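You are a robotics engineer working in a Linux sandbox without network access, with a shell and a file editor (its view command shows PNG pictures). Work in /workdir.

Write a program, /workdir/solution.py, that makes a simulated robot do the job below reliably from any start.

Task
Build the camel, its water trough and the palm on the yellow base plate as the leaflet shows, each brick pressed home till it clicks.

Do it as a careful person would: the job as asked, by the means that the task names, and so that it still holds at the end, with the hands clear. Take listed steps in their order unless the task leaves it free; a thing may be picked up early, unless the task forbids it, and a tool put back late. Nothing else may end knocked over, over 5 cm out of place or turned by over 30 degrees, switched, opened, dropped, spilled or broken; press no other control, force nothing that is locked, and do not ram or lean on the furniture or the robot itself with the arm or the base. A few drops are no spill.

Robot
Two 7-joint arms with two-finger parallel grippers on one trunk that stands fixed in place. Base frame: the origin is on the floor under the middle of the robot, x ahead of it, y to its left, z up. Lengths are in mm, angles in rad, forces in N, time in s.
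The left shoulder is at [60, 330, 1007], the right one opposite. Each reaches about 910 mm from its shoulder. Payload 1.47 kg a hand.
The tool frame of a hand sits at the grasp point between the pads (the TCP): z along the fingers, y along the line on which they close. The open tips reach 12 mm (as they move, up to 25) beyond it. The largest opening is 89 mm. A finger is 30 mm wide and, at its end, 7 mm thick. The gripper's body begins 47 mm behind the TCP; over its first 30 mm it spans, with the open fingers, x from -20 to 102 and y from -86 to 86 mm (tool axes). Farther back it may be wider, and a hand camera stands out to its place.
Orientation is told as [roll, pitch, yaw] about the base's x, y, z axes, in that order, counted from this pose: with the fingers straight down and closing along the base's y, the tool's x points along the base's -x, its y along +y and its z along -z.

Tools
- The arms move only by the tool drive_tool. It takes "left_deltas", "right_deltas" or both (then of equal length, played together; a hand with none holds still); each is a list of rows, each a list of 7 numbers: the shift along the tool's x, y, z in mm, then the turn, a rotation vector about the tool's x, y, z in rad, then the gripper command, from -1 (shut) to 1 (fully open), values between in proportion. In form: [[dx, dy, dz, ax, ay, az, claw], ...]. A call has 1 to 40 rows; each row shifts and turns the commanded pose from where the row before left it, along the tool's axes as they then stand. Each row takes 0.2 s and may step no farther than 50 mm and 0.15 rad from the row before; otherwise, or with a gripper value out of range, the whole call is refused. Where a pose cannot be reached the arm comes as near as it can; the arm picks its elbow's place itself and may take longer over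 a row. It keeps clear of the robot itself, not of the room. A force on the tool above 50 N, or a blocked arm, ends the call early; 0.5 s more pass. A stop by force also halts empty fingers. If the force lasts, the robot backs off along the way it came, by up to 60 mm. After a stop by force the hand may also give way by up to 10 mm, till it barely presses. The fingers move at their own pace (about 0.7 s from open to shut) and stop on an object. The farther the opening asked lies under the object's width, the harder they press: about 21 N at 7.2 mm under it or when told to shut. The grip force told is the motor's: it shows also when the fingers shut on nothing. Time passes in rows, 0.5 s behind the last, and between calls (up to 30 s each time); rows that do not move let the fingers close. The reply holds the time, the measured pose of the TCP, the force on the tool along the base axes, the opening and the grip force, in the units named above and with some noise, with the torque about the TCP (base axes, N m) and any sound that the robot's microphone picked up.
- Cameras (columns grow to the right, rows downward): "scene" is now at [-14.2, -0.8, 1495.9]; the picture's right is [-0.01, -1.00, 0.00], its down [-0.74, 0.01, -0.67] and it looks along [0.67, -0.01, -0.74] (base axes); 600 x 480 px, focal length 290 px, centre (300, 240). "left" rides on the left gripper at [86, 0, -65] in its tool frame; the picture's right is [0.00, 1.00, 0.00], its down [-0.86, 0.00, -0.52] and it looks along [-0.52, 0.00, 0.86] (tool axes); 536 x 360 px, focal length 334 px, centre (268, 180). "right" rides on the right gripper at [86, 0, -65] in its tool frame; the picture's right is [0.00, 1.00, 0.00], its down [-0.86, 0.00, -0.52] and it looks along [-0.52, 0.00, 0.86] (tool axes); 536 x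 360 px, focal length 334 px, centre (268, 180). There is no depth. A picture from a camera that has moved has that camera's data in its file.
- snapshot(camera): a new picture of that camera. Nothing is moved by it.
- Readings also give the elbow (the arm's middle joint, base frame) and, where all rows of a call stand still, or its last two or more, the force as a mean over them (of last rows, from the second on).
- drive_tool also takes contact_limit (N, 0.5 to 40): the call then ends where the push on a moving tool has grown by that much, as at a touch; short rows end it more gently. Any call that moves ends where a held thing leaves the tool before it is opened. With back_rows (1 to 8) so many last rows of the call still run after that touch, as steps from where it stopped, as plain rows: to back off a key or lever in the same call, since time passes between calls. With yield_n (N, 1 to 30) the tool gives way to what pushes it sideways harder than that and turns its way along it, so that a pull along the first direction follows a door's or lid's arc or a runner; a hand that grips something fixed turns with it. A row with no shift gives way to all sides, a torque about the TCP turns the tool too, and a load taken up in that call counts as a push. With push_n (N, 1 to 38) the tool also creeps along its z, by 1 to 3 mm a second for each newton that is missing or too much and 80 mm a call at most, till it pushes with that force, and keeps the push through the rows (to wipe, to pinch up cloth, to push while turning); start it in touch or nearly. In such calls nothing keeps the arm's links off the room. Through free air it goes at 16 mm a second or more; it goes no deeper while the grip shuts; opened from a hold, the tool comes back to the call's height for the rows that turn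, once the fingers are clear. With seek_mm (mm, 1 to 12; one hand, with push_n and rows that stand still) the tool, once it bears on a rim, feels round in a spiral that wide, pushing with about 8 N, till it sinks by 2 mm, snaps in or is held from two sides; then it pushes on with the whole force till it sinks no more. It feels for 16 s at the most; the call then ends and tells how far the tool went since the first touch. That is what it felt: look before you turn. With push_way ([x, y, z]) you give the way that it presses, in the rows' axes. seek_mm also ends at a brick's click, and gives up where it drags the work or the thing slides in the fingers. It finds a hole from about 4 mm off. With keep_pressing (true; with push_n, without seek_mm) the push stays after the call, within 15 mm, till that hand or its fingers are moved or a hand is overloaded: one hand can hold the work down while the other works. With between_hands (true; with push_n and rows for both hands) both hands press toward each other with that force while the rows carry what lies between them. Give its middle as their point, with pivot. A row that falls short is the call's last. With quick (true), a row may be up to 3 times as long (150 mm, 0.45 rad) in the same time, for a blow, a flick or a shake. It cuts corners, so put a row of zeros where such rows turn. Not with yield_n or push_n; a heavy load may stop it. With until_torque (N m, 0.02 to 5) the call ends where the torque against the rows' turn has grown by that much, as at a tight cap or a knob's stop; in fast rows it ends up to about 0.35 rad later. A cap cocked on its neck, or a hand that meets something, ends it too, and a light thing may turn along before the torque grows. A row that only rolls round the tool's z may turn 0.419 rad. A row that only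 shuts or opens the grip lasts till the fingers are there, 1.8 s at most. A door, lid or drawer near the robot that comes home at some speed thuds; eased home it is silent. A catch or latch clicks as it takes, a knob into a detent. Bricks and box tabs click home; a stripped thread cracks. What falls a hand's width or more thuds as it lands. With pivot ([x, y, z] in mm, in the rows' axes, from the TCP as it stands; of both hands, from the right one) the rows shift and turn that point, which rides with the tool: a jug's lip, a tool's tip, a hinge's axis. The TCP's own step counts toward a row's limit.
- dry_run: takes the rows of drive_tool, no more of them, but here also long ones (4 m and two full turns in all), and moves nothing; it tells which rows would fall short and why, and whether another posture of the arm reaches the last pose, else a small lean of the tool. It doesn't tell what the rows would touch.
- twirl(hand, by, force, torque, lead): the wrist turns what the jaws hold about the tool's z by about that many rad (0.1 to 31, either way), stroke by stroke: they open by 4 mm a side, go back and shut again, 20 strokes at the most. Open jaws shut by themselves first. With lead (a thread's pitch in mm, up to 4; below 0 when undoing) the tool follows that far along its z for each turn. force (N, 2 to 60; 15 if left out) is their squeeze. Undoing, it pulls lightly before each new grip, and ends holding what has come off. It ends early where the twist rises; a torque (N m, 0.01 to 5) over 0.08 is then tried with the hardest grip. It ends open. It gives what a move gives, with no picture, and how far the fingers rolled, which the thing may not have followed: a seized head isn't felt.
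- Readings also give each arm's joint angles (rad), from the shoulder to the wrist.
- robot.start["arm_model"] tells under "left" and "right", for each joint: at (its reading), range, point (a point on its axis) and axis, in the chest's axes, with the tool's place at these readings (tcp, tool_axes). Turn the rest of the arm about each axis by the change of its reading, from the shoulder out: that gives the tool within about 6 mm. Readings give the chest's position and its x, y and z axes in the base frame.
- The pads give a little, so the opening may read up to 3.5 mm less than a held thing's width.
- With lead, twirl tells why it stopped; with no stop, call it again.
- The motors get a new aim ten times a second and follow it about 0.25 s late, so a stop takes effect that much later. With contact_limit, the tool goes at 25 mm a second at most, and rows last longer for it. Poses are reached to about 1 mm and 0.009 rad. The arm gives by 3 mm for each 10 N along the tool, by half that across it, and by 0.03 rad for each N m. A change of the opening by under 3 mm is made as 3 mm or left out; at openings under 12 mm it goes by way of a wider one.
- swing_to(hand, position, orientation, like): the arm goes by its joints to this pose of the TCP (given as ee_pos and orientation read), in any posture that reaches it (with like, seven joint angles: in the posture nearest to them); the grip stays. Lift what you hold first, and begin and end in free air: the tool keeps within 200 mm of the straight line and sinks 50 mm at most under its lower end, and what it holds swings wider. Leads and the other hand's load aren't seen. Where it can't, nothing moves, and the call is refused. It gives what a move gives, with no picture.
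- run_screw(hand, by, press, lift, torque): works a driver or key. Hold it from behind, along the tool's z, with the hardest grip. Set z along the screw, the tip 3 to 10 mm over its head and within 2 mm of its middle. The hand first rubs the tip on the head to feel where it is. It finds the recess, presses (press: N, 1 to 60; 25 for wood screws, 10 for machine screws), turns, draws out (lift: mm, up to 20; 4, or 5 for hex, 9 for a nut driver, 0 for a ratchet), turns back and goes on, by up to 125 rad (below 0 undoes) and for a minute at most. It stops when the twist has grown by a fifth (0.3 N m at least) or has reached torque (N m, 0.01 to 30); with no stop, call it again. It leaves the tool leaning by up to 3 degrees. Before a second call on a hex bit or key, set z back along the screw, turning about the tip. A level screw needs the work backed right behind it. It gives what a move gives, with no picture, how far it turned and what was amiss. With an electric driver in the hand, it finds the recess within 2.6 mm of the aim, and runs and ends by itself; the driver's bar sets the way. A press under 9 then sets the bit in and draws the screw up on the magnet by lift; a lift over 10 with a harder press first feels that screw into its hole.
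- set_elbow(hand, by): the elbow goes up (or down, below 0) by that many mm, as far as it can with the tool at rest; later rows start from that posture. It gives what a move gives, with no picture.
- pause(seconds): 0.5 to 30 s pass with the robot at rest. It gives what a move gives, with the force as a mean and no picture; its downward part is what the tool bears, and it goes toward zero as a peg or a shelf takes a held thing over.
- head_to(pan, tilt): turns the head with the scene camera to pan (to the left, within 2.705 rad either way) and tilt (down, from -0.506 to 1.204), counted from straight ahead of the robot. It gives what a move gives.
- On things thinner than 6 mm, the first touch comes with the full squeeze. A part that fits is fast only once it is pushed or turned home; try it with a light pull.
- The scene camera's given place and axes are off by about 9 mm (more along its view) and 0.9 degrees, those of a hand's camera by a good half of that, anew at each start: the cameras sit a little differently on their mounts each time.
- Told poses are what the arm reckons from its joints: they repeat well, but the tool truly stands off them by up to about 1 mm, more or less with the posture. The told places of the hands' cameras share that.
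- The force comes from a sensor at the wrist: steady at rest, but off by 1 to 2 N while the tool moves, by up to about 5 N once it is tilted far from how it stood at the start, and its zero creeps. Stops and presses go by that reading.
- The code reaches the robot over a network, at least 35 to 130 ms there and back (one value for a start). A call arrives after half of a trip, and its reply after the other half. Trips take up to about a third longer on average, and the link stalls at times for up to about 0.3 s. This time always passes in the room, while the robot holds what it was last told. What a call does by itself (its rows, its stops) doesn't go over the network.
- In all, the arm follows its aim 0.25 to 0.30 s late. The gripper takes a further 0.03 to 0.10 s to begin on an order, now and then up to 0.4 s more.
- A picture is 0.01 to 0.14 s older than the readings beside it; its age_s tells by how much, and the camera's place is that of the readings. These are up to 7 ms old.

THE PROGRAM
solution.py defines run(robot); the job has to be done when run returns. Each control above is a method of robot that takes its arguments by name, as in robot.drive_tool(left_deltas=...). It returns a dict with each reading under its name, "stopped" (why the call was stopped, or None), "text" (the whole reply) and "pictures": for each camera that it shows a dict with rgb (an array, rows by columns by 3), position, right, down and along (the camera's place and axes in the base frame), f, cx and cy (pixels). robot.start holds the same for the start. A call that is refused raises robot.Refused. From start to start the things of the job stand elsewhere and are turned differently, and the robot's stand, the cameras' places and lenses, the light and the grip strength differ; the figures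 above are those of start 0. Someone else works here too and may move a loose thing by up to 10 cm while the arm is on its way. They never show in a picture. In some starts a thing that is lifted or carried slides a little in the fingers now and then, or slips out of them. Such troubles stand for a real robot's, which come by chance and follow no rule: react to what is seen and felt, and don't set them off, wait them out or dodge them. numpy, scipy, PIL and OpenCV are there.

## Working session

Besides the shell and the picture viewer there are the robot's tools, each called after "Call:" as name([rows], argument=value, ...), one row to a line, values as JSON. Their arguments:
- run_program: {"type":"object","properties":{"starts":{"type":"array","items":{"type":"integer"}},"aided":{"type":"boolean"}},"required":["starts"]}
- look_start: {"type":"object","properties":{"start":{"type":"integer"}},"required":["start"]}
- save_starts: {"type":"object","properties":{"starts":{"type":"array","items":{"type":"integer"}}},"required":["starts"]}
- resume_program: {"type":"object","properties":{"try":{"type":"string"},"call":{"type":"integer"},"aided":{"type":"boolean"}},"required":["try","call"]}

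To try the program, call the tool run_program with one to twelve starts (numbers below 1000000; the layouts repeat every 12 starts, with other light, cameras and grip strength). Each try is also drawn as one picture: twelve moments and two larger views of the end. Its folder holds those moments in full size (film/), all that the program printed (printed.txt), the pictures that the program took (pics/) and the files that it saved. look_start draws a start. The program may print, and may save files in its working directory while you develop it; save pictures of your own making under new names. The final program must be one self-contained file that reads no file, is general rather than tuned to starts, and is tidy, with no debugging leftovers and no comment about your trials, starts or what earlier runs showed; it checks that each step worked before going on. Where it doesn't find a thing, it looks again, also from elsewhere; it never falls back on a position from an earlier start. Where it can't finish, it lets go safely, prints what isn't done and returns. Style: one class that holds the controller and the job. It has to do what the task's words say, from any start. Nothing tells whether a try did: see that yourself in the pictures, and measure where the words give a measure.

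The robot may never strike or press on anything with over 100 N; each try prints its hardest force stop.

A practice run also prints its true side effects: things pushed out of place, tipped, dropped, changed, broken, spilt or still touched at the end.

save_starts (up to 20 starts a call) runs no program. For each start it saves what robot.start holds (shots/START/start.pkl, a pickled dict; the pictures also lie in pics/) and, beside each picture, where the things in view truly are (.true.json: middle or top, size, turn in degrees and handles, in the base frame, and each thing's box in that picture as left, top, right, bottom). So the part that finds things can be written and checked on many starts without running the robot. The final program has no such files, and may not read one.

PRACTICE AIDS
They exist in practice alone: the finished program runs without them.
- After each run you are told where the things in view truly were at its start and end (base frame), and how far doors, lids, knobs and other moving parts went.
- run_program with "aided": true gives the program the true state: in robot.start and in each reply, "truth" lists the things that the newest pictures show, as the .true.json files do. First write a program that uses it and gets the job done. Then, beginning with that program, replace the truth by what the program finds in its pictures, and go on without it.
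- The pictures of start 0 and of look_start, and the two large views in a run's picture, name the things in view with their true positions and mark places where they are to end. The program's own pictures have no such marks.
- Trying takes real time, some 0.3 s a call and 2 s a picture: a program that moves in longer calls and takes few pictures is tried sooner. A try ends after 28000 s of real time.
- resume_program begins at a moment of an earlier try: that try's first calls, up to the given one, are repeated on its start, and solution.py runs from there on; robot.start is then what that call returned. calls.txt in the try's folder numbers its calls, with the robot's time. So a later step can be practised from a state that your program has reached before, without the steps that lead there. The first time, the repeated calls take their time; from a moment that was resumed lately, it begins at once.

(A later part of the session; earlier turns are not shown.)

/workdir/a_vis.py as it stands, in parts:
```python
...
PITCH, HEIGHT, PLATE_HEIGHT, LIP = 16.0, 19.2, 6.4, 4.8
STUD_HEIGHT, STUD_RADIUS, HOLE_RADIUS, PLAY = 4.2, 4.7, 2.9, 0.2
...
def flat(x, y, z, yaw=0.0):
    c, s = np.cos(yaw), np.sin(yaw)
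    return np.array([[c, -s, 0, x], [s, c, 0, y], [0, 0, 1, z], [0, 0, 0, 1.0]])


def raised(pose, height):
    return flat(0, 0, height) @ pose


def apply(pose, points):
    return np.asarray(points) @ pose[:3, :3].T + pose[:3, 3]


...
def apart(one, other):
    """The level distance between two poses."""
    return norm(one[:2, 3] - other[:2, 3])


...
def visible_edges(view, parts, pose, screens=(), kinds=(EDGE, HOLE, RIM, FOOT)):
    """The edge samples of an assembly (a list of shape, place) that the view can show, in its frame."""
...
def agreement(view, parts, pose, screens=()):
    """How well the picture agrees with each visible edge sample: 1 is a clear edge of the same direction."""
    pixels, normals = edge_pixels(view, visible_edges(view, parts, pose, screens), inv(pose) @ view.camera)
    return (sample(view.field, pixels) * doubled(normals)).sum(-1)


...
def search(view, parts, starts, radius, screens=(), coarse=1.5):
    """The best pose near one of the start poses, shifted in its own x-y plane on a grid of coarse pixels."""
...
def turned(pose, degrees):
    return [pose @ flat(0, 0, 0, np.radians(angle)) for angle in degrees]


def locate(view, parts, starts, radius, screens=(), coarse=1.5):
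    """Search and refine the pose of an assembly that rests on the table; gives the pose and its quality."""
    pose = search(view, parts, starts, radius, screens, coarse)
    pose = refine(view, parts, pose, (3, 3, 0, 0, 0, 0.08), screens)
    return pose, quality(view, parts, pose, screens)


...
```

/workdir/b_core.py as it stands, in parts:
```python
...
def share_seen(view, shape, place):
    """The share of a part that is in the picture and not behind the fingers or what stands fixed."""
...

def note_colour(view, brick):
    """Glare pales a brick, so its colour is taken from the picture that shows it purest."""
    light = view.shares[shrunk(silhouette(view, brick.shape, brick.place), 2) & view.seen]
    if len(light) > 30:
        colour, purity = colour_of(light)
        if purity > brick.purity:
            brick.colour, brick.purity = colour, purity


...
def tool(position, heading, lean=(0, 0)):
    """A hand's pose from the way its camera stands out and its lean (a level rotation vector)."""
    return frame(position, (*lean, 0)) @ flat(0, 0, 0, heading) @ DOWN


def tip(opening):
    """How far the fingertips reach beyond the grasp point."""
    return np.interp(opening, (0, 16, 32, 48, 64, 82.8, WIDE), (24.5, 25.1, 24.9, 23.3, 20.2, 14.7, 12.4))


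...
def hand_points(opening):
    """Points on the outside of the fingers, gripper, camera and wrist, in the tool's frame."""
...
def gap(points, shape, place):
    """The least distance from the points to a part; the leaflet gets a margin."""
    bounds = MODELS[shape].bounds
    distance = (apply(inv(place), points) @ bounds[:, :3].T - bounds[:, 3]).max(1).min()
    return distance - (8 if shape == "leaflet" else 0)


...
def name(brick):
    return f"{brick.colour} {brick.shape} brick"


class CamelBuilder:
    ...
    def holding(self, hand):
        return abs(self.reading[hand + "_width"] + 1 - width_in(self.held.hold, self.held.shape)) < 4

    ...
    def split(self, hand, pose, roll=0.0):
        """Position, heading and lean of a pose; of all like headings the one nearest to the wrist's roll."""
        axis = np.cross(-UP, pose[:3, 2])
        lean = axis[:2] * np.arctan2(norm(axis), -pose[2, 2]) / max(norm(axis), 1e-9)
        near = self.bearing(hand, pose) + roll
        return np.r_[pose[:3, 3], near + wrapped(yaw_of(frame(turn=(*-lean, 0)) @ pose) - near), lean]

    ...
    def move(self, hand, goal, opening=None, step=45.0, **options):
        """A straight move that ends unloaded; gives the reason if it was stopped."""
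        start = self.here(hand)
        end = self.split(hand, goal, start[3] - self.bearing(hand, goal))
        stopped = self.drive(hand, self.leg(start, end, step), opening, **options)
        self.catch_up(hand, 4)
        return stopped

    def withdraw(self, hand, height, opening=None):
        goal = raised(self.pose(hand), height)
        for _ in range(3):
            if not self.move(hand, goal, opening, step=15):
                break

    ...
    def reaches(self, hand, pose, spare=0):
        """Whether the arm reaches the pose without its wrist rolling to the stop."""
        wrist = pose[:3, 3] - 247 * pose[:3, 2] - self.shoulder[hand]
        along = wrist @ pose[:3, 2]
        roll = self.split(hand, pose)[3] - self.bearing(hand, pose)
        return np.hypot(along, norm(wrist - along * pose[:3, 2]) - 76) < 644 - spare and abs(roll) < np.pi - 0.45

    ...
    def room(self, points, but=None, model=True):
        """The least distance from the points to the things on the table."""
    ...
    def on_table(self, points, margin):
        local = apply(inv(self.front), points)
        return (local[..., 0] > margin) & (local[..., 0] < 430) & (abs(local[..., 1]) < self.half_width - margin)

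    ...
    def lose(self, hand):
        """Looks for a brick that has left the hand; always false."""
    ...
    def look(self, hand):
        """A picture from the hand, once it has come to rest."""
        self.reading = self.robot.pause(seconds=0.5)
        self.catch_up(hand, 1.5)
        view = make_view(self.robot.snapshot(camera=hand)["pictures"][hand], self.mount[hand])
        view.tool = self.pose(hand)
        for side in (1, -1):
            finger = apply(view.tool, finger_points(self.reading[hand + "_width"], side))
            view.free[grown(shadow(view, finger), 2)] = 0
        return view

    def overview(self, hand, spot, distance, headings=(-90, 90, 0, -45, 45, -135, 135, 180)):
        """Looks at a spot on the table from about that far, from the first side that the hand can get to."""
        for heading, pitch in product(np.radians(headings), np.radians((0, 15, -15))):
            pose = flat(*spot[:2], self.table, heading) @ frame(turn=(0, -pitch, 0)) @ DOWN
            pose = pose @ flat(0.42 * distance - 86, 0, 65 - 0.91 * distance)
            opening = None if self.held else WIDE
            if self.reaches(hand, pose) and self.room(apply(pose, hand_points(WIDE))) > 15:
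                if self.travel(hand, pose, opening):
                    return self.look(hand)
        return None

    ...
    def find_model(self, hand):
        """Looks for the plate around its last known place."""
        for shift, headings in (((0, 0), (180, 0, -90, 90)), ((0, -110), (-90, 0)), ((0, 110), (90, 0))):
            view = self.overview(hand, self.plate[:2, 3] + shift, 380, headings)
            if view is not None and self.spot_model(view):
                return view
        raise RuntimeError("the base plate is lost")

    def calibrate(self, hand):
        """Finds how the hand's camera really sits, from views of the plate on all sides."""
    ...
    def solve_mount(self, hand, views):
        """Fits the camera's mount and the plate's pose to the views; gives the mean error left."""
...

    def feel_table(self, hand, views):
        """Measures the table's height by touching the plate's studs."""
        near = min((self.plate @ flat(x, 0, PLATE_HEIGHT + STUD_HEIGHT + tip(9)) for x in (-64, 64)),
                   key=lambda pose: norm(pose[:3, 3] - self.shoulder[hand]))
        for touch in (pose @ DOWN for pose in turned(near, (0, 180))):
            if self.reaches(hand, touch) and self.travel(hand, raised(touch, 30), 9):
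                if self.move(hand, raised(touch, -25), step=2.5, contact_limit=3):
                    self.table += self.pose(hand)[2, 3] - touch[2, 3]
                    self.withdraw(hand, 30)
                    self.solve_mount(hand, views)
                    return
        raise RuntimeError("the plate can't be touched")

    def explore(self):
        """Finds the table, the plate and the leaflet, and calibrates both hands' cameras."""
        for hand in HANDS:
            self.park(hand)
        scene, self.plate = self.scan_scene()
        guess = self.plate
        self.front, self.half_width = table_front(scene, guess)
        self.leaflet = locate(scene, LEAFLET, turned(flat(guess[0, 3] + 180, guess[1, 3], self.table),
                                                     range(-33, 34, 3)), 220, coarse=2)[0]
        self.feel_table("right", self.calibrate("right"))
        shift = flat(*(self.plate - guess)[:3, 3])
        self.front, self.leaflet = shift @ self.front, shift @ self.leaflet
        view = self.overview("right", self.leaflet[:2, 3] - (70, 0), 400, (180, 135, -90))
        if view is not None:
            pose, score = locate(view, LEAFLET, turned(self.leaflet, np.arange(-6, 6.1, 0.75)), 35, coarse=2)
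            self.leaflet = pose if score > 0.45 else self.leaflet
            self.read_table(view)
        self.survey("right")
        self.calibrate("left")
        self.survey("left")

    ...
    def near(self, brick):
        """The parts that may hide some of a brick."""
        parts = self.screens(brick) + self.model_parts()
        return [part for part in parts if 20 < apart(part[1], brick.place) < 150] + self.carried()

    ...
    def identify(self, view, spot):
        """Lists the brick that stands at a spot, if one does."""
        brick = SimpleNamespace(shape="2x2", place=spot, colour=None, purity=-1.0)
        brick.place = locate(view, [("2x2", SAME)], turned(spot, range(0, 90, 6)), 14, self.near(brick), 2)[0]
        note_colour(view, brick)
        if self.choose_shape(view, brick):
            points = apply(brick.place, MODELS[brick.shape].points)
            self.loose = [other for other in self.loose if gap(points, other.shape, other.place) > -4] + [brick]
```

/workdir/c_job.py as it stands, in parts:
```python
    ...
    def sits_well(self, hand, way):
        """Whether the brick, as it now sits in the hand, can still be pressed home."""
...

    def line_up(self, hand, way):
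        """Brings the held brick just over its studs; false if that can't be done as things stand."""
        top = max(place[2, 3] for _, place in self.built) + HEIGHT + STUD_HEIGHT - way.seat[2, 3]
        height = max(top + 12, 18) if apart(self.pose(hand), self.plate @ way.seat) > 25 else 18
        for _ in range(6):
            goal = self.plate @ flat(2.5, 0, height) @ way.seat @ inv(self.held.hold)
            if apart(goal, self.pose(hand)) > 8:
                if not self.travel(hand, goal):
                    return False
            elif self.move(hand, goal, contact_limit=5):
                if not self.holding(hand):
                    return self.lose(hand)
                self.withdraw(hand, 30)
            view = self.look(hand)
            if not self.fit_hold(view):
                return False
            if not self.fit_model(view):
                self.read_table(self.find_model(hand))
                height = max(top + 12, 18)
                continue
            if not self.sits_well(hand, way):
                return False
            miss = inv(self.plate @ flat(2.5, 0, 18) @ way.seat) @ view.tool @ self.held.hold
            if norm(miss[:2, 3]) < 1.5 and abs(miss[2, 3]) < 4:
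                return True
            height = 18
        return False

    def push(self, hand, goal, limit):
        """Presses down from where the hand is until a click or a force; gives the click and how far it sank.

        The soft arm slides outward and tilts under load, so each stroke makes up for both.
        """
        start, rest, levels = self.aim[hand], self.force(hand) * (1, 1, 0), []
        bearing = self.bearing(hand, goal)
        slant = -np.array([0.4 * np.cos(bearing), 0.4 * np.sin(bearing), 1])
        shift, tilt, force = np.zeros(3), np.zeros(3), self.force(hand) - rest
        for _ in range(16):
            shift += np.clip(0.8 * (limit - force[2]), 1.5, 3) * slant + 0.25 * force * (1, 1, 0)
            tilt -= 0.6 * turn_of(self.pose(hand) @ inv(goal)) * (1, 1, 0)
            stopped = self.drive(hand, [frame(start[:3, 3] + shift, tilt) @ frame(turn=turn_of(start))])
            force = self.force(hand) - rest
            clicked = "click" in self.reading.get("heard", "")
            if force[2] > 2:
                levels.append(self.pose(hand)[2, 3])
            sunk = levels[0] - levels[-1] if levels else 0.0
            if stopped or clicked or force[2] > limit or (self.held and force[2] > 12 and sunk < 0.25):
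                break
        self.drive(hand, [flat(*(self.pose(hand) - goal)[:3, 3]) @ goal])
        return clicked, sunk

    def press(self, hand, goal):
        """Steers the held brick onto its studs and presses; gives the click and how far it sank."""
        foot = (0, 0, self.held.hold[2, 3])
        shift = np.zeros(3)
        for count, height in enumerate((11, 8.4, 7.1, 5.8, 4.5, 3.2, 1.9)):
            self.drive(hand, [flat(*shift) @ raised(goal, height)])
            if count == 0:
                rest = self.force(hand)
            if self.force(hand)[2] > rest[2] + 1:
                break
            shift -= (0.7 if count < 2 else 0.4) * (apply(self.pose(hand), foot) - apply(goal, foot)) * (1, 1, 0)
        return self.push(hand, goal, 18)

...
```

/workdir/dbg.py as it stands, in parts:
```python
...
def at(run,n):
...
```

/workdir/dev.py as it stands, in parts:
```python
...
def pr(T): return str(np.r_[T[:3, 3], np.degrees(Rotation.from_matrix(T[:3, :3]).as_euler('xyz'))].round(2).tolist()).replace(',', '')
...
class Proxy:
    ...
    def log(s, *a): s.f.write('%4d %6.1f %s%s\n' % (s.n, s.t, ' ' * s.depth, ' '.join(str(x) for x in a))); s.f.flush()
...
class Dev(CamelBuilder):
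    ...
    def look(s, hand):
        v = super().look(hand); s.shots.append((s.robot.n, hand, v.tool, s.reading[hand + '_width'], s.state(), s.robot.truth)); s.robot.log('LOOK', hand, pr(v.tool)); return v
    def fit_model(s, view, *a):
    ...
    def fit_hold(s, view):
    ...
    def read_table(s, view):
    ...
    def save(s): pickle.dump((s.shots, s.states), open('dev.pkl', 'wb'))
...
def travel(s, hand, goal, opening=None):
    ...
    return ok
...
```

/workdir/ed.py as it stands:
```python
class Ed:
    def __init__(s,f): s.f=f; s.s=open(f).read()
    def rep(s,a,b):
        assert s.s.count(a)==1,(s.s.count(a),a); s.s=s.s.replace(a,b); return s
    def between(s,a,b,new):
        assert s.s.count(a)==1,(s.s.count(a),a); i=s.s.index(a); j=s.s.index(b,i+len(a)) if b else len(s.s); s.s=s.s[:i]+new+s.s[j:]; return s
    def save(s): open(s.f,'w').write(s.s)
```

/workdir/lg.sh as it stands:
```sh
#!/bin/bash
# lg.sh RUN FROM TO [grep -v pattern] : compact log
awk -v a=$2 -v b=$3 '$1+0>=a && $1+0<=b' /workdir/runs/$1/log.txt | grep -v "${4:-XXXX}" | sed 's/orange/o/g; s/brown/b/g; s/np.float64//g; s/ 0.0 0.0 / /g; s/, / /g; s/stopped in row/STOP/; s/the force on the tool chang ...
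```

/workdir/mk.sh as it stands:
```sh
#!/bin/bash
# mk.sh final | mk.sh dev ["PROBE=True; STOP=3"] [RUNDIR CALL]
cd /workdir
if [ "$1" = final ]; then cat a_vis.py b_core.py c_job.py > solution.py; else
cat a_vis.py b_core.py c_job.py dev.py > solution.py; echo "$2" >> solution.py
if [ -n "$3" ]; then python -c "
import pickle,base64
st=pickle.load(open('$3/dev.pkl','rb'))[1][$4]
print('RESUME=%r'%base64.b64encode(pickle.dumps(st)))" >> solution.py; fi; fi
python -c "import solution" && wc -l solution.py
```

View /workdir/tmp/m.png

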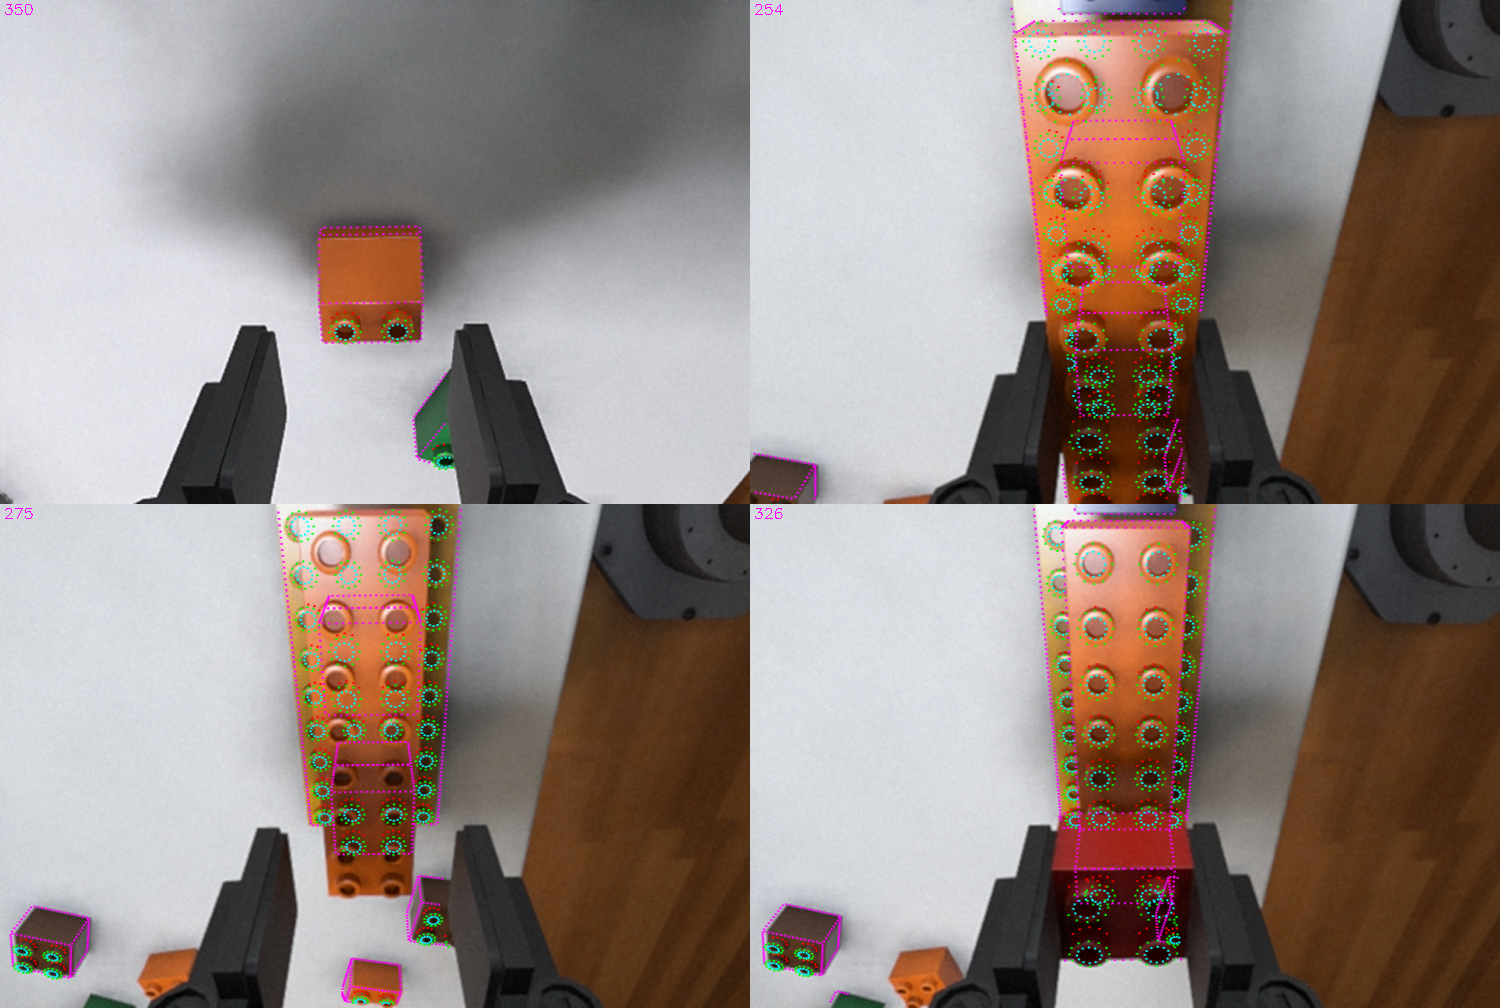

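```bash
cd /workdir && ./lg.sh 012_start5 257 287 "XXX" 130; cat > t12.py <<'E'
from dbg import *
c,v=at('012_start5',350)
b=min(c.loose,key=lambda b:norm(b.place[:2,3]-(698,-216)))
print(name(b),pr(b.place),b.distance,b.purity)
c.read_table(v)
pose = flat(*b.place[:2, 3], c.table); parts = [(b.shape, inv(pose) @ b.place)]
print(share_seen(v,b.shape,b.place))
scr=[p for p in c.near(b) ]
print([(s,pr(p)) for s,p in scr])
p,s=locate(v, parts, turned(pose, (0, -3, 3)), 4, scr); print(pr(p),s)
a=agreement(v,parts,p,scr); e=visible_edges(v,parts,p,scr); print([ (k,round(a[e.kinds==k].mean(),2),(e.kinds==k).sum()) for k in range(4)], v.floor)
E
python t12.py
```

```text
 257 370.9 LOOK left [595.2 69.6 834.1 -179.77 0.11 -89.87]
 257 370.9 hold True [15.95 0.03 30.54] change [-0.02 0.16 -0.01 -0.07 0.03 -0.01] q 0.76
 257 370.9 model True [594.94 23.78 739.97 -0.01 0.0 -89.36] q 0.87
 257 370.9 < line_up True
 257 370.9 > press left [594.45 71.69 815.32 -179.82 0.06 -89.75]
 258 372.6 . l 1 REL[-0.12 -0.49 -12.97 0.05 -0.05 0.12] F [0.1 0.5 -0.5] M [-0.05 0.03 0.0] w 31.6 g 27.6 
 259 373.5 . l 1 REL[-0.31 -0.48 -9.77 0.05 -0.05 0.12] F [0.3 0.1 -0.6] M [0.0 0.06 0.01] w 31.6 g 28.1 
 260 374.4 . l 1 REL[-0.32 0.52 -8.58 0.05 -0.05 0.12] F [0.2 0.1 -0.6] M [0.0 0.05 0.01] w 31.6 g 28.3 
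 261 375.2 . l 1 REL[-0.31 -0.17 -6.48 0.05 -0.05 0.12] F [0.0 0.3 -0.8] M [-0.04 0.03 0.01] w 31.6 g 27.6 
 262 376.1 . l 1 REL[1.19 0.04 -5.48 0.05 -0.05 0.12] F [-0.3 0.1 -0.8] M [-0.01 -0.03 0.01] w 31.6 g 27.3 
 263 377.0 . l 1 REL[-0.11 -0.46 -4.47 0.05 -0.05 0.12] F [-0.2 0.3 -0.5] M [-0.04 -0.02 0.0] w 31.6 g 27.9 
 264 377.9 . l 1 REL[0.09 0.24 -4.18 0.11 -0.05 0.12] F [0.0 0.8 2.0] M [0.06 -0.04 0.03] w 31.6 g 28.3 
 265 378.8 . l 1 REL[0.09 0.14 -3.88 0.34 -0.05 0.24] F [-0.6 0.1 5.6] M [0.17 -0.03 -0.01] w 31.6 g 28.1 
 266 379.6 . l 1 REL[0.09 0.74 -2.88 0.63 -0.05 0.24] F [0.5 -0.5 8.5] M [0.18 -0.05 -0.1] w 31.6 g 28.2 
 267 380.5 . l 1 REL[-0.01 0.44 -2.78 0.23 0.06 0.24] F [-0.6 1.7 12.9] M [0.08 -0.04 -0.03] w 31.6 g 27.5 
 268 381.4 . l 1 REL[-0.01 0.54 -2.78 0.34 0.06 0.24] F [-0.3 1.2 17.1] M [0.14 0.09 -0.02] w 31.6 g 27.9 
 269 382.3 . l 1 REL[-0.01 0.54 -2.68 0.34 0.18 0.24] F [0.8 0.9 17.4] M [0.17 -0.01 -0.02] w 31.6 g 28.2 
 270 383.2 . l 1 REL[-0.11 0.54 -2.68 0.34 0.24 0.24] F [0.8 0.1 18.5] M [0.11 0.03 0.01] w 31.6 g 27.6 
 271 384.8 . l 1 REL[-0.51 -0.67 -4.87 0.23 0.24 0.24] F [0.1 0.0 -1.3] M [0.03 0.03 0.02] w 31.6 g 27.8 
 271 384.8 < press (False 1.20)
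 271 384.8 > let_go left
 273 388.4 < let_go <o 2x8 [595.29 56.15 789.71 -0.22 0.24 90.4]>
 273 388.4 > standing_proud left <o 2x8 [-32.0 0.0 44.8 0.0]>
 275 389.5 LOOK left [593.8 72.2 865.3 -179.43 -0.17 -90.1]
 275 389.5 model True [595.85 24.4 740.19 -0.0 -0.01 -89.65] q 0.26
 275 389.5 < standing_proud 2.35
 275 389.5 > press_from_above left <o 2x8 [-32.0 0.0 44.8 0.0]> [-48.0 0.0 73.8 180.0 0.0 0.0]
 276 391.6 . l 1 REL[-0.68 0.16 -36.02 0.18 0.1 0.23] F [0.0 0.3 -0.3] M [-0.05 0.02 0.0] w 9.2 g 0.1 
 277 393.8 . l 6 REL[0.12 -0.04 -22.32 0.18 0.1 0.23] F [0.2 0.1 0.4] M [-0.01 0.04 0.0] w 9.2 g 0.3 STOP 6 (left hand): touch
 278 394.6 . l 1 REL[0.02 0.16 -22.32 0.4 0.22 0.28] F [0.6 -0.3 4.0] M [-0.04 0.07 0.0] w 8.8 g 0.0 
 279 395.5 . l 1 REL[0.22 0.06 -22.32 0.29 -0.13 0.17] F [0.4 0.7 8.3] M [-0.05 0.09 0.01] w 8.8 g 0.0 
 280 396.4 . l 1 REL[0.12 0.16 -22.22 0.29 0.1 0.23] F [0.4 0.0 11.8] M [0.06 0.07 0.0] w 8.8 g 0.1 
 281 397.2 . l 1 REL[0.12 0.36 -22.22 0.52 0.1 0.28] F [-0.4 0.8 16.2] M [0.1 0.05 -0.01] w 9.2 g 0.1 
 282 398.1 . l 1 REL[0.22 -0.04 -22.12 0.12 -0.01 0.28] F [0.5 0.6 19.8] M [0.01 -0.02 -0.01] w 8.8 g 0.0 
 283 399.0 . l 1 REL[0.12 -0.04 -19.52 0.29 0.1 0.17] F [1.9 -0.7 19.7] M [0.0 -0.02 0.03] w 9.7 g 1.0 click 
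 284 400.0 . l 1 REL[0.22 0.16 -19.72 0.0 -0.07 -0.06] F [-0.1 -0.3 -0.3] M [0.01 0.02 0.01] w 9.2 g 0.0 
 285 401.1 . l 2 REL[-0.57 -0.34 -44.72 0.0 -0.07 -0.06] F [0.2 0.4 0.1] M [-0.06 0.05 0.01] w 9.2 g 0.0 
 285 401.1 < press_from_above True
 285 401.1 > standing_proud left <o 2x8 [-32.0 0.0 44.8 0.0]>
 287 402.2 LOOK left [595.9 72.8 858.7 179.89 0.06 -89.59]
 287 402.2 model True [595.76 24.47 740.25 -0.01 -0.0 -89.67] q 0.27
 287 402.2 < standing_proud -0.32
 287 402.2 == ADVANCE step 7 o 2x2 sloped brick cpu 53
 287 402.2 > pick left <o 2x2 sloped [596.19 269.24 740.16 77.55]> [-2.0 -0.0 29.0 180.0 0.0 180.0] [-2.0 -0.0 29.0 180.0 0.0 180.
orange 2x2 sloped brick [ 697.8 -216.5  740.2    0.     0.   -83.5] 141.80388140423716 0.928128
1.0
[('2x2', array([ 653. , -153.2,  740.2,    0. ,    0. ,   71.2])), ('2x2', array([ 642.4, -335.1,  740.2,    0. ,    0. ,   19.2]))]
[ 698.  -216.4  740.2    0.     0.     0. ] 0.8307912624836695
[(0, np.float64(0.88), np.int64(96)), (1, np.float64(0.93), np.int64(24)), (2, np.float64(0.58), np.int64(24)), (3, np.float64(0.69), np.int64(10))] 1.5184672
```

```bash
cd /workdir && cat > t13.py <<'E'
import re,glob,sys,numpy as np
np.set_printoptions(precision=2,suppress=True,linewidth=200)
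R=[]
for f in sorted(glob.glob(sys.argv[1]+'/log.txt')):
    cur=None
    for l in open(f):
        if '> press ' in l: cur=[]
        elif '< press ' in l and cur is not None: R.append((f[5:16],l.split()[0],l.split('press')[1].strip(),np.array(cur))); cur=None
        elif cur is not None and 'REL' in l:
            v=[float(x) for x in re.search(r'REL\[(.*?)\]',l)[1].split()]; F=[float(x) for x in re.search(r'F \[(.*?)\]',l)[1].split(',')]; cur.append(v+F)
for n,c,res,a in R:
    free=a[:np.argmax(a[:,8]>a[0,8]+1)]
    foot=free[:,:2]+29*np.radians(free[:,[4,3]])*(1,-1)
    sh=np.zeros(2); e=[]
    for k,p in enumerate(foot): e.append(p-sh); sh=sh-(0.7 if k<2 else .4)*p
    e=np.array(e)
    k=len(free); print(n,c,res[:14].ljust(14),'meas sd',foot[2:].std(0),'open-loop sd',e[1:].std(0),'contact',a[k,:3],'Fmax',a[:,8].max())
E
python t13.py "runs/012*"
```

```text
012_start3/ 96 (True 3.30)    meas sd [0.15 0.48] open-loop sd [0.11 0.39] contact [-0.03 -0.04 -3.01] Fmax 11.5
012_start3/ 121 (True 1.90)    meas sd [nan nan] open-loop sd [nan nan] contact [ -1.17  -0.63 -12.29] Fmax 10.3
012_start3/ 153 (True 2.90)    meas sd [0.2  0.33] open-loop sd [0.32 0.36] contact [-0.15  0.1  -2.92] Fmax 11.6
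012_start3/ 183 (True 3.60)    meas sd [0.19 0.45] open-loop sd [0.14 0.37] contact [ 0.24  0.04 -2.87] Fmax 12.6
012_start3/ 215 (True 3.00)    meas sd [0.07 0.43] open-loop sd [0.13 0.33] contact [ 0.03 -0.62 -4.03] Fmax 10.9
012_start5/ 94 (False 0.10)   meas sd [0.19 0.57] open-loop sd [0.14 0.48] contact [-0.08 -0.37 -3.13] Fmax 15.1
012_start5/ 112 (True 3.10)    meas sd [0.08 0.07] open-loop sd [0.08 0.19] contact [-0.49 -0.04 -2.64] Fmax 9.7
012_start5/ 144 (True 3.00)    meas sd [0.48 0.12] open-loop sd [0.35 0.18] contact [-0.08 -0.82 -3.14] Fmax 10.1
012_start5/ 177 (True 3.20)    meas sd [0.07 0.07] open-loop sd [0.13 0.19] contact [-0.99 -0.22 -3.  ] Fmax 14.6
012_start5/ 207 (True 2.80)    meas sd [0.22 0.13] open-loop sd [0.28 0.09] contact [ 0.12 -0.03 -2.83] Fmax 13.5
012_start5/ 238 (True 2.80)    meas sd [0.32 0.33] open-loop sd [0.31 0.43] contact [-0.47 -0.25 -3.1 ] Fmax 8.8
012_start5/ 271 (False 1.20)   meas sd [0.63 0.36] open-loop sd [0.48 0.29] contact [ 0.09  0.24 -4.18] Fmax 18.5
012_start5/ 311 (True 3.20)    meas sd [0.17 0.09] open-loop sd [0.18 0.15] contact [ 0.23 -0.16 -4.28] Fmax 12.7
012_start5/ 342 (True 2.80)    meas sd [0.08 0.64] open-loop sd [0.06 0.46] contact [-0.11  0.16 -3.64] Fmax 12.1
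012_start6/ 96 (True 3.00)    meas sd [0.24 0.21] open-loop sd [0.28 0.14] contact [-0.22 -0.09 -2.9 ] Fmax 11.0
012_start6/ 128 (True 3.00)    meas sd [0.1  0.11] open-loop sd [0.08 0.1 ] contact [-0.09 -0.08 -2.93] Fmax 12.0
012_start6/ 160 (True 3.10)    meas sd [0.44 0.01] open-loop sd [0.34 0.01] contact [-0.17 -0.07 -2.88] Fmax 12.6
012_start6/ 192 (True 3.50)    meas sd [0.43 0.52] open-loop sd [0.33 0.42] contact [-0.54  0.05 -2.94] Fmax 11.0
012_start6/ 223 (True 3.20)    meas sd [0.51 0.09] open-loop sd [0.44 0.26] contact [-0.66 -0.07 -2.5 ] Fmax 8.8
numpy/_core/_methods.py:222: RuntimeWarning: Degrees of freedom <= 0 for slice
  ret = _var(a, axis=axis, dtype=dtype, out=out, ddof=ddof,
numpy/_core/_methods.py:180: RuntimeWarning: invalid value encountered in divide
  arrmean = um.true_divide(arrmean, div, out=arrmean,
numpy/_core/_methods.py:211: RuntimeWarning: invalid value encountered in divide
  ret = um.true_divide(
```

```bash
cd /workdir
cat > e1.py <<'E'
from ed import Ed
Ed('b_core.py').between('    def feel_table(self','    def explore(self','''    def feel_table(self, hand, views):
        """Measures the table's height by touching a bare spot near the plate."""
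        self.read_table(views[0])
        shifts = sorted(product(range(-180, 1, 20), range(-180, 181, 20)), key=norm)
        for touch in (tool((*self.plate[:2, 3] + shift, self.table + tip(9)), -np.pi / 2) for shift in shifts):
            if (self.on_table(touch[:3, 3], 30) and self.reaches(hand, touch, 20)
                    and self.room(apply(touch, hand_points(9))) > 25 and self.travel(hand, raised(touch, 30), 9)):
                if not self.move(hand, raised(touch, -25), step=2.5, contact_limit=3):
                    break
                self.table += self.pose(hand)[2, 3] - touch[2, 3]
                self.withdraw(hand, 60)
                self.solve_mount(hand, views)
                self.loose = []
                self.read_table(views[0])
                return
        raise RuntimeError("the table can't be touched")

''').rep('''        self.feel_table("right", self.calibrate("right"))
        shift = flat(*(self.plate - guess)[:3, 3])
        self.front, self.leaflet = shift @ self.front, shift @ self.leaflet
''','''        views = self.calibrate("right")
        shift = flat(*(self.plate - guess)[:2, 3], 0)
        self.front, self.leaflet = shift @ self.front, shift @ self.leaflet
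        self.feel_table("right", views)
        self.front[2, 3] = self.leaflet[2, 3] = self.table
''').rep('''            self.loose = [other for other in self.loose if gap(points, other.shape, other.place) > -4] + [brick]''',
'''            rivals = [other for other in self.loose if gap(points, other.shape, other.place) < -4]
            if not any(other.confirmed is view for other in rivals):
                self.loose = [other for other in self.loose if not any(other is rival for rival in rivals)] + [brick]''').rep(
'''        note_colour(view, brick)
        if distance < 0.9''','''        brick.confirmed = view
        note_colour(view, brick)
        if distance < 0.9''').rep('''colour=None, purity=-1.0)''','''colour=None, purity=-1.0, confirmed=view)''').rep(
'''            pose = pose @ flat(0.42 * distance - 86, 0, 65 - 0.91 * distance)
''','''            aside = 0.4 * distance if self.held and self.held.shape == "2x8" else 0
            pose = pose @ flat(0.42 * distance - 86, aside, 65 - 0.91 * distance)
''').save()
s=open('b_core.py').read().replace('other.confirmed is view','other.seen_at == view.time').replace('brick.confirmed = view','brick.seen_at = view.time').replace('confirmed=view','seen_at=view.time')
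s=s.replace('        view.tool = self.pose(hand)\n','        view.tool, view.time = self.pose(hand), self.reading["clock"]\n')
open('b_core.py','w').write(s)
Ed('c_job.py').between('    def line_up(self','    def push(self','''    def line_up(self, hand, way):
        """Brings the held brick near its studs and sees both at once; false if that can't be done as things stand.

        The longest brick would hide the whole plate, so it is kept to the side for that.
        """
        top = max(place[2, 3] for _, place in self.built) + HEIGHT + STUD_HEIGHT - way.seat[2, 3]
        height = max(top + 12, 18) if apart(self.pose(hand), self.plate @ way.seat) > 55 else 18
        aside = -45 * np.sign(self.plate[0, 1]) if self.held.shape == "2x8" else 0
        for _ in range(6):
            goal = self.plate @ flat(2.5, aside, height) @ way.seat @ inv(self.held.hold)
            if apart(goal, self.pose(hand)) > 8:
                if not self.travel(hand, goal):
                    return False
            elif self.move(hand, goal, contact_limit=5):
                if not self.holding(hand):
                    return self.lose(hand)
                self.withdraw(hand, 30)
            view = self.look(hand)
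            if not self.fit_hold(view):
                return False
            if not self.fit_model(view):
                self.read_table(self.find_model(hand))
                height = max(top + 12, 18)
                continue
            if not self.sits_well(hand, way):
                return False
            miss = inv(self.plate @ flat(2.5, aside, 18) @ way.seat) @ view.tool @ self.held.hold
            if norm(miss[:2, 3]) < 1.5 and abs(miss[2, 3]) < 4:
                return True
            height = 18
        return False

''').rep('''        shift = np.zeros(3)
        for count, height''','''        shift = np.zeros(3)
        if apart(self.pose(hand), goal) > 8:
            self.move(hand, raised(goal, 16), step=12)
        for count, height''').rep('(0.7 if count < 2 else 0.4)','(0.5 if count < 2 else 0.3)').save()
Ed('dev.py').rep("s.robot.log('LOOK', hand, pr(v.tool))","s.robot.log('LOOK', hand, pr(v.tool), 'J', np.array(s.reading[hand + '_joint angles']), np.array(s.reading[hand + '_elbow']).round())").save()
E
python e1.py && ./mk.sh dev "PROBE=True"
```

```text
1467 solution.py
```

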